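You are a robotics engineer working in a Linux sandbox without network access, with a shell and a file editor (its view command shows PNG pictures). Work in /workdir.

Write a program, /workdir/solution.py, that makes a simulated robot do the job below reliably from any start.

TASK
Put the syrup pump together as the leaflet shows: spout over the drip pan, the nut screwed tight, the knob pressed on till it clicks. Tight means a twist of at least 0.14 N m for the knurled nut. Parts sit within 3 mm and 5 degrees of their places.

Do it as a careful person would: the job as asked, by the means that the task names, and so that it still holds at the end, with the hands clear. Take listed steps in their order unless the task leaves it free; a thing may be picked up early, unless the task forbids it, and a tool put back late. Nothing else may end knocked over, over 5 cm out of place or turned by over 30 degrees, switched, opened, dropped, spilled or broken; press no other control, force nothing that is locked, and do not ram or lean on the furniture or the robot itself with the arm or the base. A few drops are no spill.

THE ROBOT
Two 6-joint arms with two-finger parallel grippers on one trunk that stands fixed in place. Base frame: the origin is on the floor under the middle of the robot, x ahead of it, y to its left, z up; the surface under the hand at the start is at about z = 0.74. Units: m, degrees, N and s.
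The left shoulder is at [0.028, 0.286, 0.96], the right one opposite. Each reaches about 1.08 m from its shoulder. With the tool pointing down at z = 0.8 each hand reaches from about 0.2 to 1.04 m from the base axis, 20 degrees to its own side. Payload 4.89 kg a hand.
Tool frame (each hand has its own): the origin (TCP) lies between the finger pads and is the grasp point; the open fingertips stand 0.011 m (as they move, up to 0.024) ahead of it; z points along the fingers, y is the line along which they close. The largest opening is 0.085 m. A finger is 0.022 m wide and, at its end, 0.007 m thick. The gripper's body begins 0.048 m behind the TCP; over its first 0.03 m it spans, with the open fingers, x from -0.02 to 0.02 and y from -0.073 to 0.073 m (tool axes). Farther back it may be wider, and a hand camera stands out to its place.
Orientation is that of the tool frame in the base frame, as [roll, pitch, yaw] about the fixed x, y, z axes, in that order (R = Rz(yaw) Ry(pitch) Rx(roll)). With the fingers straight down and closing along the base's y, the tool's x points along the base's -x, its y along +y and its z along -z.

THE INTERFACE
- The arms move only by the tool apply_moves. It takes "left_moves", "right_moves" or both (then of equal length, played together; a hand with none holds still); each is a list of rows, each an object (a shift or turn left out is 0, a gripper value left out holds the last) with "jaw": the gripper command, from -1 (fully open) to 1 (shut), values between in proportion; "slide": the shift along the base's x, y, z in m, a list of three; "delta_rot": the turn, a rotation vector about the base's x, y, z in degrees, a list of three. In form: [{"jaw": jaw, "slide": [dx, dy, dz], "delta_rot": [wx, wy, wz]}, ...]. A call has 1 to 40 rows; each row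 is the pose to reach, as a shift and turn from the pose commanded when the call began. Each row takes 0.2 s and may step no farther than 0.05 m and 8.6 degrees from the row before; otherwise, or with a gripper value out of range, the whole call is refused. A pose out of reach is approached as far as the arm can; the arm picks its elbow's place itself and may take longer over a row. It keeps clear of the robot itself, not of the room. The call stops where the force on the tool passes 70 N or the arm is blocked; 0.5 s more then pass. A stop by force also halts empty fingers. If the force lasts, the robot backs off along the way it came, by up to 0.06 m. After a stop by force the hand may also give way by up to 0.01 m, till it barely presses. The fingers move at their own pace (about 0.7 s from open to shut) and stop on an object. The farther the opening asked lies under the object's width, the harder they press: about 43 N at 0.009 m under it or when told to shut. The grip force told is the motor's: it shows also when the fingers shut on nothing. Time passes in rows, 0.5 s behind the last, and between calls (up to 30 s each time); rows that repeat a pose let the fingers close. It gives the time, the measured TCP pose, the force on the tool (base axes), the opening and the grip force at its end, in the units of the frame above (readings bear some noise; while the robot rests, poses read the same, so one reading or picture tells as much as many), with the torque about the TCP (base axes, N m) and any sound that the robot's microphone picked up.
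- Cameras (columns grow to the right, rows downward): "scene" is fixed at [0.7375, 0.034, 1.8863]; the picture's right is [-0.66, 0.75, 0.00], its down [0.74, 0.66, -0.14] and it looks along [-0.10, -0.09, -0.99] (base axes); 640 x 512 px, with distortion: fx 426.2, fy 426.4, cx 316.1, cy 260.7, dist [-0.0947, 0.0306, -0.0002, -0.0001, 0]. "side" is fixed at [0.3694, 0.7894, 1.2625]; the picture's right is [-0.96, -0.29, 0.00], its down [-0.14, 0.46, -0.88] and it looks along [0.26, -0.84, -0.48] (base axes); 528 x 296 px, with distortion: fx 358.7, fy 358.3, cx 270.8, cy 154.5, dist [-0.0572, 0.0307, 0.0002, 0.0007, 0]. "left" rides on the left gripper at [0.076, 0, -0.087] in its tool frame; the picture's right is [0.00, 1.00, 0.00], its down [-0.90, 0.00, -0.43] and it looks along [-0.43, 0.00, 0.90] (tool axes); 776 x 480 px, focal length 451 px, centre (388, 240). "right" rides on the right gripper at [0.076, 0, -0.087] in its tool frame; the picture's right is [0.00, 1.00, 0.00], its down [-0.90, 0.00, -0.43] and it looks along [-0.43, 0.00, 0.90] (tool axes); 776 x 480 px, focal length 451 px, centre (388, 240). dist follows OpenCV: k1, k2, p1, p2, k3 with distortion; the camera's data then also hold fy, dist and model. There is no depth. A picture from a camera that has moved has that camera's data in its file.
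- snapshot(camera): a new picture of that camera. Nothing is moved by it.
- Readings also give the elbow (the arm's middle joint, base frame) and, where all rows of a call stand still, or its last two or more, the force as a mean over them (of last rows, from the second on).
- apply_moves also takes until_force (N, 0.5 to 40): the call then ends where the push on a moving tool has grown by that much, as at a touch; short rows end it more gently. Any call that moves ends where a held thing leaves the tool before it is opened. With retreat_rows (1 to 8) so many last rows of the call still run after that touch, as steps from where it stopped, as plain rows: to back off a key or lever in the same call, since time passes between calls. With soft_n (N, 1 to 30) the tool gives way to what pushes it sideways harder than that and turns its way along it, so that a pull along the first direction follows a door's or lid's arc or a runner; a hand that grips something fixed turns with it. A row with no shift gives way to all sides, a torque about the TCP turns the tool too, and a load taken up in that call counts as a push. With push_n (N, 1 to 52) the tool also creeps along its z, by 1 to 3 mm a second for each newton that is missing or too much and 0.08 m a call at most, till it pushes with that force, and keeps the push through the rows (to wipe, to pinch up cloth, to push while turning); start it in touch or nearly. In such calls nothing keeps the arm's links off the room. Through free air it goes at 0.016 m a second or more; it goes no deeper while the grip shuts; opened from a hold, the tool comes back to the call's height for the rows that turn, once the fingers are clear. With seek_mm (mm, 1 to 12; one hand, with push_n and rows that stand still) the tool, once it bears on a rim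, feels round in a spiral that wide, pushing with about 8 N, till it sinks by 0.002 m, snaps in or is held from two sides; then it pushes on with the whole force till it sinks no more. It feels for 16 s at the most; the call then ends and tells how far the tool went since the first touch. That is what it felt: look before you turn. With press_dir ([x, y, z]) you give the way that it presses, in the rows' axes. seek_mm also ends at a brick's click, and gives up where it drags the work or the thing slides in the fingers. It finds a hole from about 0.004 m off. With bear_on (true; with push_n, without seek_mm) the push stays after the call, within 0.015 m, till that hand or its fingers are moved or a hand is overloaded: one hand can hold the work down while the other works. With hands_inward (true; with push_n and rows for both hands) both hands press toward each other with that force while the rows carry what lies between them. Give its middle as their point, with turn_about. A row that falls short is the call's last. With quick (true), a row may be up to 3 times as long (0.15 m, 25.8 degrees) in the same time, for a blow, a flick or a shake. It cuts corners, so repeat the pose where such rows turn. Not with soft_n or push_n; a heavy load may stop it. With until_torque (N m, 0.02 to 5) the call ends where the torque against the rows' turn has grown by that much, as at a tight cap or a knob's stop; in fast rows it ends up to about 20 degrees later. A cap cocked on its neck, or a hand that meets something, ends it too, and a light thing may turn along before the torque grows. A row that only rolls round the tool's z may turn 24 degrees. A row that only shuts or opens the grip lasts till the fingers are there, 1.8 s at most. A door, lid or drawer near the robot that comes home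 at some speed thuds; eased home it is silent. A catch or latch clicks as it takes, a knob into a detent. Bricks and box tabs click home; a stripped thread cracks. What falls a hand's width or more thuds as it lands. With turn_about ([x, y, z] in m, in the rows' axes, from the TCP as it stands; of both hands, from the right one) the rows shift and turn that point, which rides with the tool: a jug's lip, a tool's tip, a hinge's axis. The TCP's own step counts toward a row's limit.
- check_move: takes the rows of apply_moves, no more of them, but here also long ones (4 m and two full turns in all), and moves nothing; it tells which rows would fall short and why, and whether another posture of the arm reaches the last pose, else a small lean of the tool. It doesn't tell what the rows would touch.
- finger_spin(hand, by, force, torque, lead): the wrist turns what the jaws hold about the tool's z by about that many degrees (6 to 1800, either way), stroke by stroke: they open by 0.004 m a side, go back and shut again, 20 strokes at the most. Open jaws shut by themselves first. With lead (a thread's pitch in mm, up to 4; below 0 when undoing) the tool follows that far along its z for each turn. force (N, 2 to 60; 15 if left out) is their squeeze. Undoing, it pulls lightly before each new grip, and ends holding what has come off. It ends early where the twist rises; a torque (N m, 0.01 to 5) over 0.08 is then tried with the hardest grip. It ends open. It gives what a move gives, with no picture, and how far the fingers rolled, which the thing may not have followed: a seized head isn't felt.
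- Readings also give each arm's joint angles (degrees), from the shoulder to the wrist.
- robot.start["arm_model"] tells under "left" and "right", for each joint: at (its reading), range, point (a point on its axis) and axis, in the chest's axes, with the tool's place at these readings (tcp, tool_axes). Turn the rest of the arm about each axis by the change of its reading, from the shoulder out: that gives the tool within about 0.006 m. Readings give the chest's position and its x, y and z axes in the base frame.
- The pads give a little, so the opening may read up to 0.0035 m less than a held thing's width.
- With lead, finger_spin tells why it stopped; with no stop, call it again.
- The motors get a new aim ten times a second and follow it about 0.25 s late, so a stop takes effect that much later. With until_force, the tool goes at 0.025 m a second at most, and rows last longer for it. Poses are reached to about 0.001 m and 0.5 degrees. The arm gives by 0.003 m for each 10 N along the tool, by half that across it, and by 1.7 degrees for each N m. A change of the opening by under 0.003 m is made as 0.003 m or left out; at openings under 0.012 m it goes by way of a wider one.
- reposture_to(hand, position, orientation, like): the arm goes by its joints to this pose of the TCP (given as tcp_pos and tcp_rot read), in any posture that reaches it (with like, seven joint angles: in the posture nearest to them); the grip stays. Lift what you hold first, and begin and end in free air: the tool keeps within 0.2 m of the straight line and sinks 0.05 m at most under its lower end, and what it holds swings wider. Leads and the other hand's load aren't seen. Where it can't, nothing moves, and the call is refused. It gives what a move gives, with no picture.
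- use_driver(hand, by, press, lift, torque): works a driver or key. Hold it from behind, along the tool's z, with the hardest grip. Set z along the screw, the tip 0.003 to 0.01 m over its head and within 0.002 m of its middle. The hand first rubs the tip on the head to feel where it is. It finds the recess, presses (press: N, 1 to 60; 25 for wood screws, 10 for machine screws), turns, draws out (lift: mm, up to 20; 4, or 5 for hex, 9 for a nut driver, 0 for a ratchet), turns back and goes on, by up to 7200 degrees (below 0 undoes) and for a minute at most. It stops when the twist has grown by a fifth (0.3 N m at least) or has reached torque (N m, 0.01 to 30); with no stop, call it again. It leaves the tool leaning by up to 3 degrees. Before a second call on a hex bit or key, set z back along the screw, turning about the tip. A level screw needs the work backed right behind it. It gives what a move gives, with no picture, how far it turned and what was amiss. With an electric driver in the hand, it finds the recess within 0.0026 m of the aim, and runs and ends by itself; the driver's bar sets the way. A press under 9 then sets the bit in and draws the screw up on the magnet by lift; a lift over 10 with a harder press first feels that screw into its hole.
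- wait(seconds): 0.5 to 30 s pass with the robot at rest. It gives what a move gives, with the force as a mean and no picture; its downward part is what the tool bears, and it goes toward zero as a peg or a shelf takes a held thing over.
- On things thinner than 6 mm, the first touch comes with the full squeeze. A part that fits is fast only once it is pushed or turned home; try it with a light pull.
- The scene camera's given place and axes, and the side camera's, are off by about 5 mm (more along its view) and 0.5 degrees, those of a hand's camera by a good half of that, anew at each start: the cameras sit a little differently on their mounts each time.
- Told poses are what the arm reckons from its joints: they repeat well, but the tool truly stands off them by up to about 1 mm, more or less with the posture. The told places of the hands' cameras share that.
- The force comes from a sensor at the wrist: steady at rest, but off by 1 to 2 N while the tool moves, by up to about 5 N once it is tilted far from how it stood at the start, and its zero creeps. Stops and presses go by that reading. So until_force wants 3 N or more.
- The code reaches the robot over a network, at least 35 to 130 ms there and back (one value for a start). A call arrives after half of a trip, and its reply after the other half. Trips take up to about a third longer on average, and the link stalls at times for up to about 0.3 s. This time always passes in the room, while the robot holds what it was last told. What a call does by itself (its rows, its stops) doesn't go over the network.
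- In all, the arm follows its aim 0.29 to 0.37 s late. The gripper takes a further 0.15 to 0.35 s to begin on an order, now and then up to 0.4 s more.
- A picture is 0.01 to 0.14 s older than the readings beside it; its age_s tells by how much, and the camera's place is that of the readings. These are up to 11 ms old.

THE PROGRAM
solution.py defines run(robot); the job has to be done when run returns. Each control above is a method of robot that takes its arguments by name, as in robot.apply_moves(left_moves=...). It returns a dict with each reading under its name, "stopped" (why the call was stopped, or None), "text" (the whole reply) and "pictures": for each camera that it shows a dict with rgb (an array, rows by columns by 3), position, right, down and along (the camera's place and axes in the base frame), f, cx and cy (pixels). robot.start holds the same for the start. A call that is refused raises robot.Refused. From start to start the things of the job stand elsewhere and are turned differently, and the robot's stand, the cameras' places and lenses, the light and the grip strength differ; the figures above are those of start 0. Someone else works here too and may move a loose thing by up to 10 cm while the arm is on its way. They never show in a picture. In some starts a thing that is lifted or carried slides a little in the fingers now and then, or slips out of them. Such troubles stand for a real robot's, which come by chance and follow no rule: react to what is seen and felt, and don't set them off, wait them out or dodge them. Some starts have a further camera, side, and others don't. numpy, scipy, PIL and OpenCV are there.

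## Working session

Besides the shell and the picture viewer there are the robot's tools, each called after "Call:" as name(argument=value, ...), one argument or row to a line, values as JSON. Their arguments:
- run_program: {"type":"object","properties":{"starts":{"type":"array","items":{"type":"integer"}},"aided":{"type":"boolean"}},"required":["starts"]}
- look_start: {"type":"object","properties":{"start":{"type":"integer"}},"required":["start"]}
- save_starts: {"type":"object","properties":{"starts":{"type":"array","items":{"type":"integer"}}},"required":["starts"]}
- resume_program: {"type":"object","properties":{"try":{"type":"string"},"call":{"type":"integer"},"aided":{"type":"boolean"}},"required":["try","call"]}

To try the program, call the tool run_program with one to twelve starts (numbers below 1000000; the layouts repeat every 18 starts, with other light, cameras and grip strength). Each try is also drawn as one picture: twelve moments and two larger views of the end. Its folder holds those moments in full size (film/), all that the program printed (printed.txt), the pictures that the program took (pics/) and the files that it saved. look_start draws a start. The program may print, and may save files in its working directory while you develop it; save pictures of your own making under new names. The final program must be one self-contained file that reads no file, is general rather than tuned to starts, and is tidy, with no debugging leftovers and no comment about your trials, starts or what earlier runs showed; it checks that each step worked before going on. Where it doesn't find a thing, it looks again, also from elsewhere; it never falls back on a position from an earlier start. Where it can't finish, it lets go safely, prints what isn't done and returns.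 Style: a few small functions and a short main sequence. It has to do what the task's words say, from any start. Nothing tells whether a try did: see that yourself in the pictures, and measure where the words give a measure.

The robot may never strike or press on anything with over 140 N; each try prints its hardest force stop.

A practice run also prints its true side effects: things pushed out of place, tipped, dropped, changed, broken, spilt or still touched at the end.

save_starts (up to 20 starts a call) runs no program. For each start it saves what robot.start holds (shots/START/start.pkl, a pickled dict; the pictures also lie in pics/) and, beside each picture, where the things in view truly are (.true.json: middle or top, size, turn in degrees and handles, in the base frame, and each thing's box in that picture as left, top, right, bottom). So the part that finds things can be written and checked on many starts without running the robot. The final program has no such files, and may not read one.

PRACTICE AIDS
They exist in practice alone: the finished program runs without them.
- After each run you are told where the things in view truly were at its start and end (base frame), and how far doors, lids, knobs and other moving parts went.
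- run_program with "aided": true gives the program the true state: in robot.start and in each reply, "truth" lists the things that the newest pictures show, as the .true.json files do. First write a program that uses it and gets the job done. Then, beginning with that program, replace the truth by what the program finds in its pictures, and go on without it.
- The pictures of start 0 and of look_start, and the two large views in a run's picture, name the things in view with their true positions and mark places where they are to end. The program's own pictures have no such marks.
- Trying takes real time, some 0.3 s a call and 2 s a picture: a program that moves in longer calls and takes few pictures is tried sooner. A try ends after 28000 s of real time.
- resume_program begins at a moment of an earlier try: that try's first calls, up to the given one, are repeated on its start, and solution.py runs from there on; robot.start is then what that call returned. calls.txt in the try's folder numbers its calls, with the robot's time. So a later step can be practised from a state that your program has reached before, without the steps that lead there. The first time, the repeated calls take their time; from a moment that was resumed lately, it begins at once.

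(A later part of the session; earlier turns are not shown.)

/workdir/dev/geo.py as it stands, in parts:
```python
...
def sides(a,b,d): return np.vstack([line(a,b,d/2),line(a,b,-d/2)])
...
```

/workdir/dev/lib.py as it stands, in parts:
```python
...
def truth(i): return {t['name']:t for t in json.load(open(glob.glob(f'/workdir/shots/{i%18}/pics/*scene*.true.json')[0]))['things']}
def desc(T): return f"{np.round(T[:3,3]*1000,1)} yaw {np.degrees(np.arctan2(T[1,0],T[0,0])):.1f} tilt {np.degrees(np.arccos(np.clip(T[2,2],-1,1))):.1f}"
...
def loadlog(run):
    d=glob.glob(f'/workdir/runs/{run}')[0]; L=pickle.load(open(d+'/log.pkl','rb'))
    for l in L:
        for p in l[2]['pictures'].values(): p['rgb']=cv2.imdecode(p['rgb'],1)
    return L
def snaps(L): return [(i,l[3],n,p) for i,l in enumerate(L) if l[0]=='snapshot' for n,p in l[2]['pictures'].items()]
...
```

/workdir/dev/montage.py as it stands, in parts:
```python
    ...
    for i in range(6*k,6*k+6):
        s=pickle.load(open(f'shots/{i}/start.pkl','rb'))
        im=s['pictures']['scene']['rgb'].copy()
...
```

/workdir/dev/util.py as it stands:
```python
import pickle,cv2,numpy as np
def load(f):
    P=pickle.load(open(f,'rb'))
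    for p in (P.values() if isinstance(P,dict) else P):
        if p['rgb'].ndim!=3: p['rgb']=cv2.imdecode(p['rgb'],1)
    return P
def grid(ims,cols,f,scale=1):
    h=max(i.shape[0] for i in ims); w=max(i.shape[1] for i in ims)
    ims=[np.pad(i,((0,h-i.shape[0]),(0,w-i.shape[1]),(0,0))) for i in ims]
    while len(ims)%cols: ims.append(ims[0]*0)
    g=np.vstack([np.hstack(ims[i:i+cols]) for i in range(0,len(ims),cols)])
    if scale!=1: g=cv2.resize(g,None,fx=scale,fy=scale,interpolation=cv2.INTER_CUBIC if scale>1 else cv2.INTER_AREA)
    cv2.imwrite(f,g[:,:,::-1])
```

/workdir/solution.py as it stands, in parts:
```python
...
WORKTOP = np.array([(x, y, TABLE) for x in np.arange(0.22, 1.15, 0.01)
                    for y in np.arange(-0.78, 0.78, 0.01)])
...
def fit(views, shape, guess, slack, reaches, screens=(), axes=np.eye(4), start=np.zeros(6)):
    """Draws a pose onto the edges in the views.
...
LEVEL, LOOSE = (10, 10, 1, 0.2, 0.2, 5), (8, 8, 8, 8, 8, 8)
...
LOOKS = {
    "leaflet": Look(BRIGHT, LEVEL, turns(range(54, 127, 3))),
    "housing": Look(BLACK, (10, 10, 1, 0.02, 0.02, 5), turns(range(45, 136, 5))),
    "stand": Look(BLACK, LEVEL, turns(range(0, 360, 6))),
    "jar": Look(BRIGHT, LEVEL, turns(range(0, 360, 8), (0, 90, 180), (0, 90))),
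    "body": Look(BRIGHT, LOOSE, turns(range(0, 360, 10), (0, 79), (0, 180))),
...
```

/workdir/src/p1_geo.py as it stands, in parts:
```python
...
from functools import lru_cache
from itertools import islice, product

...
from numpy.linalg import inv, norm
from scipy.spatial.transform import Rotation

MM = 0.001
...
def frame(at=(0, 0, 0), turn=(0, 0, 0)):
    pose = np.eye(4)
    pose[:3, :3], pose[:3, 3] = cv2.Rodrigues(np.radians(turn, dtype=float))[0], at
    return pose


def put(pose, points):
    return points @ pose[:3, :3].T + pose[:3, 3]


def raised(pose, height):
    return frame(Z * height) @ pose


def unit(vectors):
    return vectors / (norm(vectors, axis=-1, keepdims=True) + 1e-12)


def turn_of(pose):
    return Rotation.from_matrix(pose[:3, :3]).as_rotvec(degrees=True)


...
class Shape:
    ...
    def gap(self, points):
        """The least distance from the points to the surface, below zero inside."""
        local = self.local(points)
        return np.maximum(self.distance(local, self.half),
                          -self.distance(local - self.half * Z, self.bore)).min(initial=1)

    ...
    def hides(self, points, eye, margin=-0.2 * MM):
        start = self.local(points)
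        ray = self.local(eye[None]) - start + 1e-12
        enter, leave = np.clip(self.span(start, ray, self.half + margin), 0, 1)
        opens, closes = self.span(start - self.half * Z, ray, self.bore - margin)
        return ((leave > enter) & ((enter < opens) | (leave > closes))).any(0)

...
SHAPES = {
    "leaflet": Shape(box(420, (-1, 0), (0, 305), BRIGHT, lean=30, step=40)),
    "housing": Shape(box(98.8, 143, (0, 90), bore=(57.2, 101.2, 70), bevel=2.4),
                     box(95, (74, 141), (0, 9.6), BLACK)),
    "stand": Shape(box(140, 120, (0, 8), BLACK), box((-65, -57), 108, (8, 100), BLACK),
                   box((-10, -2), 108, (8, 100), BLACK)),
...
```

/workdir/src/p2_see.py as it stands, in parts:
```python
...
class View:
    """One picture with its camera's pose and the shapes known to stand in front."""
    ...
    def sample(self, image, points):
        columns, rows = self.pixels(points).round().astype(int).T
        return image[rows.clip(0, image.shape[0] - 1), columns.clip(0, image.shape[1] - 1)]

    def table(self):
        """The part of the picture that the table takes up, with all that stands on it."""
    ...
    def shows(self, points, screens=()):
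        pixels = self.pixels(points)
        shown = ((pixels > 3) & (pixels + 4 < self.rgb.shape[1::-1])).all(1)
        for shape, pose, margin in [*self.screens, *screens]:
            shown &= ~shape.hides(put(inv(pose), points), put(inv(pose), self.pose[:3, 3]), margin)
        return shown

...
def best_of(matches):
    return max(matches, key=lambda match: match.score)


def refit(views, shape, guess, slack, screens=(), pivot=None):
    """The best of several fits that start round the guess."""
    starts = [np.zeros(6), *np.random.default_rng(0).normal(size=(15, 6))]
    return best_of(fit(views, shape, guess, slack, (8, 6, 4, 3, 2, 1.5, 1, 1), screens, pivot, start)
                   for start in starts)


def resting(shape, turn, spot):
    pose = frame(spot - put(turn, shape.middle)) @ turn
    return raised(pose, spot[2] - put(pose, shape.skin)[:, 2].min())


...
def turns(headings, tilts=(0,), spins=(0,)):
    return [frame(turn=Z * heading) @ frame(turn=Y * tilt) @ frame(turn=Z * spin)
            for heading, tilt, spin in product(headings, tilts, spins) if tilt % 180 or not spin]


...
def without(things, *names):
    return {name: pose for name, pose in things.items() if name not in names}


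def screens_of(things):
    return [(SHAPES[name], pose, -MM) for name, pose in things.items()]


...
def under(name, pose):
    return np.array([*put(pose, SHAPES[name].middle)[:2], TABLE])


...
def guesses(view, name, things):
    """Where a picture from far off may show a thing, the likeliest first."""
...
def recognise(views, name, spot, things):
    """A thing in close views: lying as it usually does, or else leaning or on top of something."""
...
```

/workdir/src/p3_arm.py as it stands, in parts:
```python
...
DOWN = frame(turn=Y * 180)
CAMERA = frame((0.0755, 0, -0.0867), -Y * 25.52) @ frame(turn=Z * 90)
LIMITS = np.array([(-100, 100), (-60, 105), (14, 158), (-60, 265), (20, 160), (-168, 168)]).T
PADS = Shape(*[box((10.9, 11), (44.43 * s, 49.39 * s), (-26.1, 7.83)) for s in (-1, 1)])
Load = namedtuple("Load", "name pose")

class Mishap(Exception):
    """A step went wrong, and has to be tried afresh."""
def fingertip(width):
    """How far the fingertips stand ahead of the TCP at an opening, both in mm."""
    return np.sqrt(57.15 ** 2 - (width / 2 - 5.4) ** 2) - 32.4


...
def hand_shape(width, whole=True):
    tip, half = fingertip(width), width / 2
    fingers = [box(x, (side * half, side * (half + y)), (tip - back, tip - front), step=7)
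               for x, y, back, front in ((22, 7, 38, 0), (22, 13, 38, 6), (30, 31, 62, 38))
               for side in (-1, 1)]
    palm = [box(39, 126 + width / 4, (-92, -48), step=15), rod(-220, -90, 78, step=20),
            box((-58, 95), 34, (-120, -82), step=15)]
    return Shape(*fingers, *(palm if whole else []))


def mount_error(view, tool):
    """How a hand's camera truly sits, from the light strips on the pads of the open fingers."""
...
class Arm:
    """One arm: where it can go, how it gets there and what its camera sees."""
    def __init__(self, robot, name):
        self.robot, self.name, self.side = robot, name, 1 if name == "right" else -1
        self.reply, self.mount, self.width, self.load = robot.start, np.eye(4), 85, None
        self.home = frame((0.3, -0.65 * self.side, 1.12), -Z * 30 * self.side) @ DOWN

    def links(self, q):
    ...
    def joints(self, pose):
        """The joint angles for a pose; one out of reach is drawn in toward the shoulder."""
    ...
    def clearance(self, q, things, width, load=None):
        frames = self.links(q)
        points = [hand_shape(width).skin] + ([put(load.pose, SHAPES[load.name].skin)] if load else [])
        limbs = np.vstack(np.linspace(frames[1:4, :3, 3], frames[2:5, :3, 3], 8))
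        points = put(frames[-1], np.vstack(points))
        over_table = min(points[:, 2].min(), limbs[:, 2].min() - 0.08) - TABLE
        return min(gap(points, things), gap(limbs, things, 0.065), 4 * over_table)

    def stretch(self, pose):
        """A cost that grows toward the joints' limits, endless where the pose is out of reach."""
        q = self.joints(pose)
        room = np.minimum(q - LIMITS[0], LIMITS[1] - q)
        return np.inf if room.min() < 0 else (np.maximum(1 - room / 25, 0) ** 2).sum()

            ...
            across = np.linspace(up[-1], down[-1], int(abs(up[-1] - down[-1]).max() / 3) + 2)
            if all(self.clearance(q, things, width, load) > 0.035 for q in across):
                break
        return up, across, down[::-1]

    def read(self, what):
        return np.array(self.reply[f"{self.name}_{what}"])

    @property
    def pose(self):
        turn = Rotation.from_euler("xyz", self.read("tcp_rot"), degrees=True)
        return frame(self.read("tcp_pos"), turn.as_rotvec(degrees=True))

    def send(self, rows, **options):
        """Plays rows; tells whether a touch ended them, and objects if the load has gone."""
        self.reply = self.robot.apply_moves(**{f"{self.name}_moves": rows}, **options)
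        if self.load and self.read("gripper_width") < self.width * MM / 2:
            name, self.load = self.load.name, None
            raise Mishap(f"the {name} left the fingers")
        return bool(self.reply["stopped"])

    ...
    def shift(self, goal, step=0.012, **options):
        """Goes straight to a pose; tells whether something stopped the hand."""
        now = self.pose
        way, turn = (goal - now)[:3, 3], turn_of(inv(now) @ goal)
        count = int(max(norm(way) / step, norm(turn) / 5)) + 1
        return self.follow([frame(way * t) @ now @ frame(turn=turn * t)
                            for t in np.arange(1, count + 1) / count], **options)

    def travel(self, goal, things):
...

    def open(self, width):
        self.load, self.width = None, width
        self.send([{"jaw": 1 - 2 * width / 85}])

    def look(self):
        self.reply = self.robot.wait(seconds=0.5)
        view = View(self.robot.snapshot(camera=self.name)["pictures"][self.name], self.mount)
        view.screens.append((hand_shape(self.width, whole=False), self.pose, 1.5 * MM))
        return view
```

```bash
cd /workdir && cat > dev/ed.py <<'E'
def sub(f,a,b):
    import glob
    f=glob.glob(f'/workdir/src/p{f}*.py')[0] if isinstance(f,int) else f
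    s=open(f).read(); assert s.count(a)==1,(f,a,s.count(a)); open(f,'w').write(s.replace(a,b))
E
python3 - <<'E'
exec(open('/workdir/dev/ed.py').read())
sub(3,'''    tip, half = fingertip(width), width / 2''','''    tip, half = fingertip(max(width - SPARE, 0)), width / 2''')
sub(3,'''(-92, -48), step=15)''','''(-92, -48), step=9)''')
sub(3,'''(-120, -82), step=15)''','''(-120, -82), step=9)''')
sub(3,'''Load = namedtuple("Load", "name pose")''','''SPARE = 12  # mm by which the fingers open wider than what they take
GIVE = 0.3 * MM  # by which the arm yields to each newton
Load = namedtuple("Load", "name pose origin")''')
sub(3,'''        self.home = frame''','''        self.heard, self.tare = "", 0
        self.home = frame''')
sub(3,'''    def send(self, rows, **options):''','''    @property
    def push(self):
        return self.read("ft_force")[2] - self.tare

    def send(self, rows, **options):''')
sub(3,'''        if self.load and self.read("gripper_width")''','''        self.heard += str(self.reply.get("heard", ""))
        if self.load and self.read("gripper_width")''')
sub(3,'''    def open(self, width):''','''    def poise(self, goal):
        """Comes down to a pose in short moves, each making good the last one's error."""
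        for height in (4, 2, 0):
            self.shift(raised(goal, height * MM))
        self.tare += self.push

    def press(self, floor, most):
        """Presses down in steps, to a height, a force or a click, and then eases off."""
        step = [{"slide": [0, 0, -2 * MM]}]
        for _ in range(60):
            last = self.pose[2, 3] < floor or self.push > most or self.clicked()
            if self.send(step) or last:
                break
        self.send([{"slide": [0, 0, max(self.push - 2, 0) * GIVE]}])

    def clicked(self):
        return "snap" in self.heard or "click" in self.heard

    def shut(self):
        """Shuts the fingers and tells how many mm they stay apart."""
        self.send([{"jaw": 1}])
        return self.read("gripper_width") / MM

    def open(self, width):''')
sub(3,'''    def look(self):''','''    def let_go(self):
        self.open(self.width + SPARE)
        self.shift(self.pose @ STAND_OFF)

    def look(self):''')
sub(3,'''CAMERA = frame(''','''STAND_OFF = frame(-Z * 0.06)
CAMERA = frame(''')
E
cat > src/p4_plan.py <<'E'


# ---------------------------------------------------------------- choosing grips and viewpoints

ALL_ROUND = range(0, 360, 30)
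PITCHES = [-8, 8, *range(-180, 180, 15)]
# Where the pads may take a part: its width there, the point, the ways round, a cost.
HOLDS = {
    "jar": [*[(56, (0, y, z), (90, 270), abs(y) / 38 + (91 - z) / 82)
              for y in (0, -38, 38) for z in (91, 50, 9)],
            *[(3, (0, y, 90), (0, 180), 4) for y in (-48.5, 48.5)],
            *[(3, (x, 0, 90), (90, 270), 3) for x in (-26.5, 26.5)]],
    "body": [(27, (0, -20, z), range(0, 360, 15), cost) for z, cost in ((25, 0), (32, 1), (-30, 0), (-60, 1))],
    "plunger": [(12, (0, 0, z), ALL_ROUND, cost) for z, cost in ((97, 0), (84, 0.5), (104, 1))],
    "nut": [(37, (0, 0, z), ALL_ROUND, abs(z - 9) / 8) for z in (13.5, 17.5, 9, 4.5, 0.5)],
    "knob": [(39, (0, 0, z), ALL_ROUND, abs(z - 17.5) / 8) for z in (17.5, 11)],
}
Plan = namedtuple("Plan", "cost arm width grip goal")
NO_PLAN = Plan(np.inf, None, None, None, None)


def cheapest(options):
    return sorted(options, key=lambda option: option[0])


def grip_at(point, roll, pitch, width):
    """The tool's pose with the fingertips 11 mm beyond a point."""
    return (frame(np.multiply(point, MM), Z * roll) @ frame(turn=Y * pitch) @ DOWN
            @ frame(Z * (11 - fingertip(width)) * MM))


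@lru_cache(None)
def grips(name):
    """The grips in which only the pads touch the part: cost, width and the tool's pose on it."""
    found = []
    for width, point, rolls, cost in HOLDS[name]:
        skin = hand_shape(width + SPARE).skin
        swept = np.vstack([skin, skin[skin[:, 2] > -0.04] - Z * 0.03])
        for roll, pitch in product(rolls, PITCHES):
            grip = grip_at(point, roll, pitch, width)
            if SHAPES[name].gap(put(grip, swept)) > 4 * MM:
                found.append((cost + min(abs(pitch) / 30, 2), width, grip))
    return cheapest(found)


def swept(tool, rise):
    """The poses that the hand passes in coming to a grip and in lifting from it."""
    return [tool, tool @ frame(-Z * 0.025), tool @ STAND_OFF, raised(tool, rise / 2), raised(tool, rise)]


def plan_move(arms, name, things, goals, rise):
    """The best arm and grip for carrying a part to one of some goals, each given with a cost."""
    others, best = without(things, name), NO_PLAN

    @lru_cache(None)
    def strain(arm, width, rise, *numbers):
        tool = np.reshape(numbers, (4, 4))
        if tool[2, 2] > -0.25:
            return np.inf
        return 3 * (1 + tool[2, 2]) ** 2 + arm.strain(swept(tool, rise), others, width + SPARE)

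    for (cost, width, grip), arm in product(grips(name), arms):
        if cost < best.cost:
            cost += strain(arm, width, 0.05, *(things[name] @ grip).round(5).flat)
        for extra, goal in goals:
            if cost + extra < best.cost:
                total = cost + extra + strain(arm, width, rise, *(goal @ grip).round(5).flat)
                best = cheapest([best, Plan(total, arm, width, grip, goal)])[0]
    return best


def plan_strokes(arms, place, width, things):
    """The best arm and the longest run of grips for working round an upright axis, clockwise."""
    options = [(np.inf, None, [])]
    for arm, pitch in product(arms, (0, -8, 8, -16, 16, -25, 25)):
        run = []
        for roll in range(720, 0, -8):
            tool = place @ grip_at((0, 0, 0), roll, pitch, width)
            if run and abs(arm.joints(tool) - arm.joints(run[-1])).max() > 30:
                run = []
            run = [*run, tool] if arm.strain([tool, raised(tool, 0.01)], things, width + SPARE) < 1.5 else []
            if len(run) > 4:
                options.append((100 / len(run) + arm.stretch(run[len(run) // 2]) + abs(pitch) / 10, arm, run))
    cost, arm, run = cheapest(options)[0]
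    if cost == np.inf:
        raise Mishap("no hand gets at the top of the pump")
    return arm, run


def viewpoints(arms, name, things):
    """The best arm and two poses of it for seeing a thing from both sides."""
    shape, pose, options = SHAPES[name], things[name], []
    edges, screens = put(pose, shape.edges[::5, :3]), screens_of(without(things, name))
    for arm, heading, lean, distance in product(arms, ALL_ROUND, (0, 20, 35), (0.2, 0.27, 0.36)):
        camera = frame(put(pose, shape.middle), Z * heading) @ frame(turn=-Y * lean) @ DOWN @ CAMERA
        tool = camera @ frame((0, 0.02, -distance - shape.radius)) @ inv(CAMERA)
        pair = [tool @ frame(Y * side) for side in (-0.08, 0.08)]
        cost = max(map(arm.stretch, pair)) + distance * 5 + lean / 100
        if cost < np.inf and min(arm.clearance(arm.joints(p), things, 85) for p in pair) > 0.04:
            hidden = sum(s.hides(put(inv(at), edges), put(inv(at) @ p, CAMERA[:3, 3])).mean()
                         for s, at, _ in screens for p in pair)
            way = abs(arm.joints(tool) - arm.joints(arm.pose)).max()
            options.append((cost + 3 * hidden + way / 150, arm, pair))
    if not options:
        raise Mishap(f"the {name} is out of reach")
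    return cheapest(options)[0][1:]
E
python3 - <<'E'
exec(open('/workdir/dev/lib.py').read())
print(desc(frame(turn=Z*0)@DOWN@CAMERA), (DOWN@CAMERA)[:3,:3])
for i in range(18): print(i,truth(i)['syrup jar']['foot_top_z'] if 'syrup jar' in truth(i) else None,end=' ')
E
```

```text
[-75.5   0.   86.7] yaw 90.0 tilt 154.5 [[-0.     0.902  0.431]
 [ 1.     0.     0.   ]
 [-0.     0.431 -0.902]]
0 [0.74, 0.84] 1 [0.74, 0.84] 2 [0.74, 0.84] 3 [0.74, 0.84] 4 [0.74, 0.84] 5 [0.74, 0.84] 6 [0.74, 0.84] 7 [0.74, 0.84] 8 [0.74, 0.84] 9 [0.74, 0.84] 10 [0.74, 0.84] 11 [0.74, 0.84] 12 [0.74, 0.84] 13 [0.74, 0.84] 14 [0.74, 0.84] 15 [0.74, 0.84] 16 [0.74, 0.84] 17 [0.74, 0.84] 
```

```bash
cd /workdir && python3 - <<'E'
exec(open('/workdir/dev/ed.py').read())
sub(1,'from itertools import islice, product','from itertools import chain, islice, product')
sub(1,'from scipy.spatial.transform','from scipy.spatial import KDTree\nfrom scipy.spatial.transform')
sub(3,'''        self.open(self.width + SPARE)
''','''        self.open(self.width + SPARE if self.load else self.width)
''')
s=open('src/p3_arm.py').read()+'''
    def check_load(self):
        """Sees how the part sits in the fingers, which let it move along their pads only."""
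        name, guess = self.load.name, self.pose @ self.load.pose
        pivot = self.pose @ frame(Z * 0.01)
        pivot[:3, 0] = unit(np.cross(pivot[:3, 1], guess[:3, 2]))
        pivot[:3, 2] = np.cross(pivot[:3, 0], pivot[:3, 1])
        view, spin = self.look(), 4 if name == "body" else 0.3
        seen = best_of(refit([view], SHAPES[name], guess, (slid, 0.3, slid, 0.3, 2 * slid, spin), (), pivot)
                       for slid in (1.5, 6))
        if seen.share < FAINT:
            raise Mishap(f"the {name} sits askew in the fingers")
        self.load = self.load._replace(pose=inv(self.pose) @ seen.pose)
'''
open('src/p3_arm.py','w').write(s)
sub(3,'''        self.reply, self.mount, self.width, self.load = robot.start, np.eye(4), 85, None
        self.heard, self.tare = "", 0
''','''        self.reply, self.width, self.load, self.heard, self.tare = robot.start, 85, None, "", 0
        self.mount = mount_error(View(robot.start["pictures"][name]), self.pose)
''')
sub(4,'if len(run) > 4:','if len(run) > 8:')
E
cat > src/p5_bench.py <<'E'


# ---------------------------------------------------------------- keeping track of the things

# A part goes `depth` mm into the mouth of its base, the last `tight` mm of them a close fit.
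# `touch` newtons tell that it has met something, and up to `force` may be used to press it home.
Step = namedtuple("Step", "base mouth depth tight touch force spins")
STEPS = {
    "jar": Step("housing", (0, 0, 90), 70, 70, 4, 12, (0, 180)),
    "body": Step("jar", (0, 0, 100), 84.4, 6, 4, 8, [0]),
    "plunger": Step("body", (0, -20, 44.7), 64.7, 64.7, 18, 46, ALL_ROUND),
    "nut": Step("plunger", (0, 0, 115), 62, 62, 4, 0, ALL_ROUND),
    "knob": Step("plunger", (0, 0, 115), 12, 12, 6, 46, ALL_ROUND),
}


class Bench:
    """The arms, and where each thing was last seen."""

    def __init__(self, robot):
        self.robot, self.arms = robot, [Arm(robot, "left"), Arm(robot, "right")]
        self.things, self.fitted, self.scene_error, self.scene = {}, [], np.eye(4), None

    def park(self, but=None):
        for arm in self.arms:
            if arm is not but:
                arm.travel(arm.home, self.things)

    def look_from(self, arm, pose):
        self.park(but=arm)
        while arm.clearance(arm.joints(pose), self.things, arm.width, arm.load) < 0.02:
            pose = raised(pose, 0.02)
        arm.travel(pose, self.things)
        return arm.look()

    def overviews(self):
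        """Pictures of the table: from the scene camera, then from the hands."""
        self.park()
        self.scene = View(self.robot.snapshot(camera="scene")["pictures"]["scene"])
        self.scene.pose = self.scene_error @ self.scene.pose
        yield self.scene
        for arm, x, y in product(self.arms, (0.35, 0.65), (0.5, 0.15)):
            yield self.look_from(arm, frame((x, -y * arm.side, 1.15)) @ DOWN)

    def survey(self):
        """Keeps what still lies where it was, and seeks the rest."""
        view = next(self.overviews())
        for name, pose in without(self.things, *self.fitted).items():
            screens = screens_of(without(self.things, name))
            seen = fit([view], SHAPES[name], pose, LEVEL, (5, 3, 2, 1.5, 1), screens)
            if seen.share < FAINT or norm((seen.pose - pose)[:3, 3]) > 0.015:
                del self.things[name]
        for name in without(SHAPES, *self.things):
            for match in guesses(view, name, self.things)[:1]:
                self.things[name] = match.pose

    def close_views(self, name, pose):
        self.things[name] = pose
        try:
            arm, pair = viewpoints(self.arms, name, self.things)
            return [self.look_from(arm, tool) for tool in pair]
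        finally:
            del self.things[name]

    def remeasure(self, views, names, slack, screens=()):
        for name in names:
            seen = refit(views, SHAPES[name], self.things[name], np.minimum(slack, LOOKS[name].slack),
                         screens_of(without(self.things, name)))
            if seen.share > (FAINT if name in self.fitted else LIKELY):
                self.things[name] = seen.pose

    def locate(self, name):
        """Measures a thing and its neighbours from near by, following one lead after another."""
        known, tried = [self.things.pop(name)] if name in self.things else [], []
        fresh = (match.pose for view in self.overviews() for match in guesses(view, name, self.things))
        for lead in chain(known, fresh):
            spot = under(name, lead)
            if len(tried) < 6 and all(norm(spot - other) > 0.03 for other in tried):
                tried.append(spot)
                views = self.close_views(name, lead)
                match = recognise(views, name, spot, self.things)
                if match.share > LIKELY and match.colour > 0.15:
                    near = [other for other, pose in without(self.things, *self.fitted).items()
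                            if gap(spot[None], {other: pose}, 0.15) < 0]
                    self.things[name] = match.pose
                    return self.remeasure(views, near, 6)
        raise Mishap(f"the {name} is nowhere to be seen")

    def find_housing(self):
        """Measures the housing, and by it how far the scene camera is off."""
        self.survey()
        rough = self.things.get("housing")
        self.locate("housing")
        self.fitted = ["housing"]
        if rough is not None and norm((self.things["housing"] - rough)[:3, 3]) < 0.04:
            self.scene_error = frame((self.things["housing"] - rough)[:3, 3])
        self.things = {"housing": self.things["housing"]}

    def seat(self, name):
        step = STEPS[name]
        mouth = put(self.things[step.base], np.multiply(step.mouth, MM))
        sunk = step.depth * MM + SHAPES[name].skin[:, 2].min()
        return frame(mouth - Z * sunk, Z * turn_of(self.things["housing"]))

    def height(self, name):
        """How many mm a part stands over its seat; endless unless it is in line with it."""
        if name not in self.things:
            return np.inf
        off = inv(self.seat(name)) @ self.things[name]
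        if norm(off[:2, 3]) > 6 * MM or off[2, 2] < 0.995 or off[2, 3] > STEPS[name].depth * MM:
            return np.inf
        return np.inf if name == "body" and off[0, 0] < 0.995 else off[2, 3] / MM

    def inspect(self, name):
        """Looks whether a part is in the pump, and tells how many mm it stands over its seat."""
        self.things.pop(name, None)
        depth = STEPS[name].depth * MM
        views = self.close_views(name, raised(self.seat(name), depth))
        seen = best_of(refit(views, SHAPES[name], raised(self.seat(name), height), (2, 2, 4, 1, 1, 1),
                             screens_of(self.things)) for height in np.arange(0, depth, 0.01))
        if seen.share > LIKELY:
            self.things[name] = seen.pose
            self.remeasure(views, self.fitted, (2, 2, 1, 0.2, 0.2, 1))
        return self.height(name)

    def sight(self, arm, pose):
        """Measures the pump with the hand that carries the next part, looking past that part."""
        views = []
        for side in (-0.08, 0.08):
            views.append(self.look_from(arm, pose @ frame(Y * side)))
            views[-1].screens.append((SHAPES[arm.load.name], arm.pose @ arm.load.pose, 3 * MM))
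        self.remeasure(views, self.fitted, (2, 2, 1, 0.2, 0.2, 1))

    def in_the_way(self, name):
        """The loose parts that lie over a part or over its seat."""
        def room(pose, other, heights):
            path = np.vstack([put(raised(pose, height), SHAPES[name].skin) for height in heights])
            return gap(path, {other: self.things[other]})
        pose, lift = self.things[name], np.arange(0, 0.2, 0.004)
        return [other for other in without(self.things, name, "leaflet", "stand", *self.fitted)
                if room(self.seat(name), other, lift) < 3 * MM
                or room(pose, other, lift) < min(room(pose, other, [0]), 0) - 2 * MM]

    def free_spot(self, name):
        """A handy place on the table with room all round."""
        skins = [put(pose, SHAPES[other].skin) for other, pose in without(self.things, name).items()]
        room = KDTree(np.vstack(skins)[:, :2]).query(WORKTOP[:, :2])[0]
        off_table = (self.scene.sample(self.scene.table(), WORKTOP) == 0) | ~self.scene.shows(WORKTOP)
        room = np.minimum(room, KDTree(WORKTOP[off_table]).query(WORKTOP)[0] + 0.04)
        way = norm(WORKTOP - under(name, self.things[name]), axis=1)
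        return WORKTOP[np.argmax(np.minimum(room, 0.19) - way / 20 - abs(WORKTOP[:, 0] - 0.55) / 8)]

    def plan_fitting(self, name, things):
        seats = [(0, self.seat(name) @ frame(turn=Z * spin)) for spin in STEPS[name].spins]
        return plan_move(self.arms, name, things, seats, (STEPS[name].depth + 10) * MM)

    def plan_aside(self, name):
        """A move to a free place, where the part lies as well as can be for fitting it later."""
        spot, goals = self.free_spot(name), []
        for place in (resting(SHAPES[name], turn, spot) for turn in RESTS[name]):
            later = self.plan_fitting(name, {**self.things, name: place}).cost if self.due(name) else 0
            goals.append((min(later, 30 - 10 * place[2, 2]) + 2 * place[0, 2] + 2, place))
        return plan_move(self.arms, name, self.things, cheapest(goals), 0.05)

    def due(self, name):
        return STEPS[name].base in self.fitted
E
python3 - <<'E'
exec(open('/workdir/dev/ed.py').read())
sub(4,'''Plan = namedtuple''','''RESTS = {
    "jar": turns(ALL_ROUND) + turns(ALL_ROUND, [90], (90, 270)),
    "body": turns(ALL_ROUND, [79], (0, 180)),
    "plunger": turns(ALL_ROUND, [93], (0, 180)),
    "nut": turns(ALL_ROUND, (0, 90), (0, 180)),
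    "knob": turns(ALL_ROUND, (0, 58), (0, 180)),
}
Plan = namedtuple''')
E
cat > /tmp/t7.py <<'E'
exec(open('/workdir/dev/lib.py').read())
class R: pass
def gd(p,pose):
    if p.cost==np.inf: return 'NONE'
    t=pose@p.grip; s=p.goal@p.grip; tl=lambda T:np.degrees(np.arccos(-T[2,2]))
    return f"{p.cost:5.1f} {p.arm.name:5} w{p.width} pt{put(p.grip,Z*(fingertip(p.width)-11)*MM).round(4)*1000} tilt pick {tl(t):.0f} set {tl(s):.0f} q {p.arm.joints(t).round()} {p.arm.joints(s).round()}"
def job(i):
    r=R(); r.start=pickle.load(open(f'shots/{i}/start.pkl','rb')); b=Bench(r); b.things=pickle.load(open(f'dev/th{i}.pkl','rb')); b.fitted=['housing']; o=[]
    b.scene=View(snaps(loadlog([x for x in glob.glob('runs/01[23]_*') if int(x[-2:])%18==i][0][5:]))[2][3])
    for n in STEPS:
        t=time.time(); bl=b.in_the_way(n)
        for x in bl:
            p=b.plan_aside(x); o.append(f'{i:2} {x:8} ASIDE {gd(p,b.things[x])} {desc(p.goal) if p.arm else ""} {time.time()-t:.0f}s')
            if p.arm: b.things[x]=p.goal
        p=b.plan_fitting(n,b.things)
        room=min(p.arm.clearance(p.arm.joints(x),without(b.things,n),p.width+SPARE) for x in swept(b.things[n]@p.grip,.05)) if p.arm else 0
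        o.append(f'{i:2} {n:8} {gd(p,b.things[n])} room {room*1000:.0f} {time.time()-t:.0f}s')
        if p.cost>7:
            p=b.plan_aside(n); o.append(f'{i:2} {n:8} ASIDE {gd(p,b.things[n])} {desc(p.goal) if p.arm else ""} {time.time()-t:.0f}s')
        b.things[n]=b.seat(n); b.fitted.append(n)
        if n=='nut':
            t=time.time(); a,run=plan_strokes(b.arms,raised(b.things[n],.0135),37,without(b.things,'nut','plunger')); o.append(f'{i:2} strokes {a.name} {len(run)*8} tilt {np.degrees(np.arccos(-run[0][2,2])):.0f} {time.time()-t:.0f}s')
    return o
from multiprocessing import Pool
t=time.time()
for n in STEPS: print(n,len(grips(n)),round(time.time()-t))
I=[int(a) for a in sys.argv[1:]] or sorted(int(f[6:-4]) for f in glob.glob('dev/th*.pkl'))
for o in Pool(2).map(job,I): print('\n'.join(o))
E
export OMP_NUM_THREADS=1 OPENBLAS_NUM_THREADS=1; time python3 /tmp/t7.py
```

```text
jar 296 0
body 926 6
plunger 756 7
nut 1560 7
knob 624 8
 0 jar        0.6 left  w56 pt[ 0.  0. 91.] tilt pick 0 set 0 q [ 14.  31.  98. 129.  90. -90.] [ 27.  37.  82. 120.  90.  27.] room 85 0s
 0 body       2.7 right w27 pt[  0. -20.  25.] tilt pick 36 set 45 q [-12.  61.  48.  74.  79.  -9.] [ 37.  48.  64.  91. 131. 120.] room 55 1s
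 0 plunger    0.2 right w12 pt[ 0.  0. 97.] tilt pick 1 set 0 q [   4.   26.  102.  128.   91. -116.] [ 24.  31.  78. 109.  90. -66.] room 31 0s
 0 nut        1.7 right w37 pt[ 0.   0.  17.5] tilt pick 0 set 0 q [ 48.  61.  51. 113.  90.  18.] [  24.   33.   80.  113.   90. -126.] room 26 5s
 0 strokes left 336 tilt 0 4s
 0 knob       0.3 left  w39 pt[ 0.   0.  17.5] tilt pick 0 set 0 q [ 57.  64.  47. 110.  90. 117.] [ 27.  34.  71. 105.  90.  -4.] room 27 0s
 1 jar        2.2 left  w56 pt[  0. -38.  91.] tilt pick 0 set 0 q [ 17.  63.  38. 101.  90. -53.] [ 16.  46.  68. 113.  90.  16.] room 11 1s
 1 body       2.1 right w27 pt[  0. -20.  25.] tilt pick 47 set 30 q [-5. 57. 58. 73. 66. 17.] [ 19.  47.  68. 125.  62. -69.] room 33 1s
 1 plunger    0.4 right w12 pt[ 0.  0. 97.] tilt pick 9 set 0 q [  7.  49.  59. 101.  86. -63.] [ 27.  53.  40.  93.  90. 117.] room 39 0s
 1 nut        1.7 left  w37 pt[ 0.   0.  17.5] tilt pick 0 set 0 q [  7.  52.  70. 122.  90. -83.] [ 17.  40.  68. 108.  90.  16.] room 23 4s
 1 strokes left 336 tilt 0 4s
 1 knob       0.5 right w39 pt[ 0.   0.  17.5] tilt pick 0 set 0 q [ -2.  48.  77. 126.  90.  -2.] [27. 53. 37. 90. 90. 27.] room 27 1s
 2 jar        0.7 right w56 pt[ 0.  0. 91.] tilt pick 0 set 0 q [  27.   48.   66.  114.   90. -137.] [ 13.  45.  69. 114.  90.  14.] room 59 0s
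 2 body       4.0 left  w27 pt[  0. -20.  32.] tilt pick 51 set 45 q [  17.   61.   80.  190.   75. -130.] [ 24.  50.  76. 169.  74. -16.] room 10 3s
 2 plunger    0.2 right w12 pt[ 0.  0. 97.] tilt pick 3 set 0 q [  -3.   32.   92.  123.   93. -123.] [ 13.  43.  58. 101.  90. 134.] room 34 0s
 2 nut        1.4 right w37 pt[ 0.   0.  13.5] tilt pick 0 set 0 q [ 40.  53.  69. 122.  90.  10.] [ 13.  45.  61. 105.  90. 134.] room 14 3s
 2 strokes right 336 tilt 0 3s
 2 knob       0.3 right w39 pt[ 0.   0.  17.5] tilt pick 0 set 0 q [-29.  34. 106. 140.  90. -59.] [ 13.  43.  56.  99.  90. 134.] room 24 0s
 3 jar        1.5 left  w56 pt[ 0.  0. 91.] tilt pick 8 set 8 q [  7.  46.  73. 127.  89. -11.] [ 25.  63.  37. 107.  93.  25.] room 40 0s
 3 body       2.1 left  w27 pt[  0. -20.  25.] tilt pick 50 set 30 q [ -2.  52.  80. 123.  41.  96.] [ 17.  56.  52. 125.  65. -55.] room 54 2s
 3 plunger    0.5 right w12 pt[ 0.  0. 97.] tilt pick 9 set 8 q [  4.  38.  82. 122.  98.  74.] [ 16.  50.  49. 106.  92.  16.] room 37 0s
 3 nut        2.4 left  w37 pt[ 0.   0.  17.5] tilt pick 15 set 15 q [ -2.  48.  84. 145.  82. -31.] [ 23.  58.  41. 113.  88.  -7.] room 17 3s
 3 strokes right 336 tilt 0 2s
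 3 knob       0.6 right w39 pt[ 0.   0.  17.5] tilt pick 8 set 8 q [ -0.  67.  43. 118.  90.  -0.] [ 15.  49.  48. 104.  88. -15.] room 17 0s
 4 jar        0.7 left  w56 pt[ 0.  0. 91.] tilt pick 0 set 0 q [  -4.   36.   88.  124.   90. -141.] [ 18.  58.  45. 102.  90.  18.] room 45 0s
 4 body       2.1 left  w27 pt[  0. -20.  25.] tilt pick 49 set 30 q [ -5.  48. 112. 199.  59. -32.] [  9.  53.  55. 113.  60. 101.] room 76 2s
 4 plunger    0.7 right w12 pt[ 0.  0. 97.] tilt pick 16 set 15 q [ 11.  51.  57. 102. 105. 112.] [ 21.  53.  46. 114.  88.  -9.] room 36 1s
 4 nut        2.0 left  w37 pt[ 0.   0.  17.5] tilt pick 8 set 8 q [-13.  61.  54. 123.  92.  17.] [ 17.  53.  47. 108.  88. -12.] room 21 2s
 4 strokes left 336 tilt 0 2s
 4 knob       1.0 right w39 pt[ 0.   0.  17.5] tilt pick 15 set 15 q [ -5.  46.  88. 147.  81. -34.] [ 21.  52.  44. 111.  88.  -9.] room 14 1s
 5 jar        0.6 left  w56 pt[ 0.  0. 91.] tilt pick 0 set 0 q [ -4.  59.  46. 105.  90.  60.] [ 23.  55.  51. 105.  90.  22.] room 117 0s
 5 body       5.4 left  w27 pt[  0. -20.  25.] tilt pick 45 set 45 q [ 28.  66.  60. 166.  68. 102.] [  10.   63.   35.   79.   49. -118.] room 5 3s
 5 plunger    0.3 right w12 pt[ 0.  0. 97.] tilt pick 10 set 0 q [   9.   59.   42.  101.  100. -121.] [  19.   51.   44.   95.   90. -130.] room 23 0s
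 5 nut        1.7 left  w37 pt[ 0.   0.  13.5] tilt pick 0 set 0 q [  6.  47.  82. 128.  90.  36.] [  22.   56.   40.   96.   90. -129.] room 12 3s
 5 strokes left 336 tilt 0 3s
 5 knob       0.4 right w39 pt[ 0.   0.  17.5] tilt pick 0 set 0 q [-19.  52.  71. 123.  90. -19.] [ 19.  51.  42.  92.  90. -10.] room 25 0s
 6 jar        1.4 left  w56 pt[ 0.  0. 91.] tilt pick 8 set 8 q [  2.  52.  61. 121.  87. -19.] [ 25.  63.  37. 107.  93.  24.] room 37 0s
 6 body       2.1 left  w27 pt[  0. -20.  25.] tilt pick 50 set 30 q [  -8.   54.   71.   94.   48. -112.] [ 17.  56.  51. 124.  65. 125.] room 51 2s
 6 plunger    0.5 right w12 pt[ 0.  0. 97.] tilt pick 8 set 8 q [  1.  40.  80. 121.  98.  70.] [ 16.  50.  49. 106.  92.  17.] room 37 0s
 6 nut        1.6 right w37 pt[ 0.   0.  13.5] tilt pick 0 set 0 q [ 36.  58.  59. 117.  90.   6.] [ 15.  56.  39.  95.  90. 136.] room 13 4s
 6 strokes right 336 tilt 0 2s
 6 knob       0.6 right w39 pt[ 0.   0.  17.5] tilt pick 8 set 8 q [-23.  39.  94. 125.  89.   7.] [ 13.  50.  45. 100.  84. 135.] room 20 1s
 8 jar        0.6 left  w56 pt[ 0.  0. 91.] tilt pick 0 set 0 q [  7.  43.  76. 119.  90. 104.] [ 27.  53.  55. 107.  90.  27.] room 143 0s
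 8 body       2.8 right w27 pt[  0. -20.  25.] tilt pick 59 set 30 q [-18.  46.  91. 102.  40.  -6.] [ 26.  42.  77. 129. 118.  69.] room 13 2s
 8 plunger    0.2 right w12 pt[ 0.  0. 97.] tilt pick 2 set 0 q [ -0.  41.  77. 117.  91. -80.] [  17.   40.   64.  104.   90. -103.] room 33 0s
 8 nut        1.4 right w37 pt[ 0.   0.  13.5] tilt pick 0 set 0 q [ 36.  62.  50. 112.  90. -54.] [ 17.  41.  66. 108.  90. -43.] room 14 3s
 8 strokes left 336 tilt 0 4s
 8 knob       0.3 right w39 pt[ 0.   0.  17.5] tilt pick 0 set 0 q [ -8.  30. 114. 144.  90.  -8.] [ 17.  39.  62. 101.  90. -43.] room 25 0s
 9 jar        0.6 left  w56 pt[ 0.  0. 91.] tilt pick 0 set 0 q [  4.  35.  90. 125.  90. -41.] [ 21.  45.  70. 114.  90.  21.] room 104 0s
 9 body       3.7 right w27 pt[  0. -20.  25.] tilt pick 35 set 60 q [  2.  64.  51. 115.  55.  29.] [   9.   59.   48.   75.   36. -128.] room 29 2s
 9 plunger    0.2 right w12 pt[ 0.  0. 97.] tilt pick 1 set 0 q [  8.  41.  77. 117.  91. -82.] [24. 48. 50. 98. 90. 24.] room 37 0s
 9 nut        1.6 right w37 pt[ 0.   0.  13.5] tilt pick 0 set 0 q [ 35.  54.  67. 121.  90. -55.] [ 24.  49.  53. 102.  90. 114.] room 11 7s
 9 strokes left 336 tilt 0 4s
 9 knob       0.3 right w39 pt[ 0.   0.  17.5] tilt pick 0 set 0 q [  2.  37. 101. 137.  90. -28.] [ 24.  48.  47.  95.  90. 114.] room 24 0s
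10 jar        0.7 right w56 pt[ 0.  0. 91.] tilt pick 0 set 0 q [ 32.  16. 121. 137.  90.  43.] [ 16.  28.  98. 126.  90.  17.] room 40 0s
10 body       1.7 left  w27 pt[  0. -20.  25.] tilt pick 56 set 15 q [ 29.  49. 121. 220.  59. -34.] [ 37.  54.  46.  91. 102. -53.] room 27 3s
10 plunger    0.2 right w12 pt[ 0.  0. 97.] tilt pick 1 set 0 q [  -5.   30.   96.  125.   91. -105.] [  15.   25.   89.  113.   90. -104.] room 34 0s
10 nut        1.4 left  w37 pt[ 0.   0.  13.5] tilt pick 0 set 0 q [ 24.  34. 106. 140.  90.  54.] [ 33.  45.  59. 105.  90.  33.] room 15 4s
10 strokes left 336 tilt 0 4s
10 knob       0.3 right w39 pt[ 0.   0.  17.5] tilt pick 0 set 0 q [-15.  28. 119. 146.  90.  15.] [ 15.  23.  87. 110.  90.  16.] room 23 0s
12 jar        1.0 left  w56 pt[ 0.  0. 91.] tilt pick 0 set 0 q [  2.  37.  86. 123.  90. -32.] [21. 63. 34. 97. 90. 21.] room 318 0s
12 body     NONE room 0 1s
12 body     ASIDE   4.6 left  w27 pt[  0. -20. -30.] tilt pick 26 set 26 q [ 13.  73.  38. 136.  96.  15.] [   5.   43.   84.  106.   76. -148.] [608.6 174.7 769.3] yaw 30.0 tilt 79.0 45s
12 plunger    0.6 right w12 pt[ 0.  0. 97.] tilt pick 11 set 8 q [  4.  59.  43. 104. 101.  74.] [ 18.  53.  42. 103.  88. -12.] room 40 1s
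12 nut        2.3 left  w37 pt[ 0.   0.  17.5] tilt pick 8 set 8 q [  5.  56.  65. 124.  97.  65.] [ 20.  58.  37. 103.  89. -10.] room 19 3s
12 strokes right 328 tilt 0 2s
12 knob       0.7 right w39 pt[ 0.   0.  17.5] tilt pick 8 set 8 q [ -5.  42.  93. 138.  83. -65.] [ 18.  53.  39. 100.  88. -12.] room 19 0s
14 jar        0.6 left  w56 pt[ 0.  0. 91.] tilt pick 0 set 0 q [-19.  44.  74. 118.  90. 124.] [ 15.  54.  51. 106.  90.  15.] room 319 0s
14 body       1.7 left  w27 pt[  0. -20.  25.] tilt pick 55 set 15 q [ 35.  55.  71. 107. 143. 128.] [ 10.  52.  51. 106.  75. 100.] room 28 3s
14 plunger    1.4 right w12 pt[ 0.  0. 97.] tilt pick 31 set 30 q [  8.  63.  46. 129.  66. -48.] [ 28.  54.  51. 131. 104.  25.] room 33 0s
14 nut        1.6 left  w37 pt[ 0.   0.  13.5] tilt pick 0 set 0 q [ -7.  44.  87. 131.  90.  -7.] [ 15.  56.  40.  96.  90. 134.] room 13 3s
14 strokes left 336 tilt 0 2s
14 knob       1.2 right w39 pt[ 0.   0.  17.5] tilt pick 15 set 15 q [  3.  53.  74. 142.  91.   3.] [ 24.  58.  32. 105.  88.  -6.] room 15 1s
15 body     ASIDE   1.6 left  w27 pt[  0. -20.  25.] tilt pick 37 set 49 q [ 38.  53.  70. 156. 107.  17.] [  58.   57.   83.  171.  130. -134.] [ 531.2 -260.1  769.3] yaw 180.0 tilt 79.0 6s
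15 jar        0.7 left  w56 pt[ 0.  0. 91.] tilt pick 0 set 0 q [ -1.  39.  83. 122.  90.  16.] [ 26.  60.  40. 101.  90.  25.] room 188 7s
15 body       2.6 right w27 pt[  0. -20.  25.] tilt pick 54 set 30 q [ 22.  49. 141. 236. 121. -11.] [ 7. 53. 50. 91. 62. 65.] room 30 2s
15 plunger    0.2 right w12 pt[ 0.  0. 97.] tilt pick 1 set 0 q [  0.  44.  71. 114.  91. -90.] [  16.   47.   51.   98.   90. -134.] room 33 0s
15 nut        1.7 right w37 pt[ 0.   0.  17.5] tilt pick 0 set 0 q [ 42.  55.  65. 120.  90.  12.] [ 16.  48.  54. 102.  90. -14.] room 26 5s
15 strokes right 336 tilt 0 3s
15 knob       0.3 right w39 pt[ 0.   0.  17.5] tilt pick 0 set 0 q [-11.  52.  71. 123.  90. -41.] [ 16.  47.  49.  96.  90. -14.] room 23 0s
17 jar        0.6 left  w56 pt[ 0.  0. 91.] tilt pick 0 set 0 q [ -3.  30.  99. 129.  90.  -4.] [ 27.  52.  55. 107.  90.  26.] room 320 0s
17 body       2.2 right w27 pt[  0. -20.  25.] tilt pick 63 set 15 q [ -9.  67.  48.  86.  32. 118.] [ 21.  49.  54.  94. 102. 128.] room 28 2s
17 plunger    0.2 right w12 pt[ 0.  0. 97.] tilt pick 1 set 0 q [   0.   37.   83.  120.   91. -100.] [ 17.  40.  64. 104.  90. 138.] room 30 0s
17 nut        1.5 right w37 pt[ 0.   0.  13.5] tilt pick 0 set 0 q [ 31.  63.  49. 112.  90.   1.] [ 17.  41.  66. 108.  90. 138.] room 13 4s
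17 strokes left 336 tilt 0 4s
17 knob       0.3 right w39 pt[ 0.   0.  17.5] tilt pick 0 set 0 q [ -9.  33. 109. 141.  90.  21.] [ 17.  39.  62. 101.  90. 138.] room 26 0s
real	1m53.622s
user	3m20.887s
sys	0m5.905s
```

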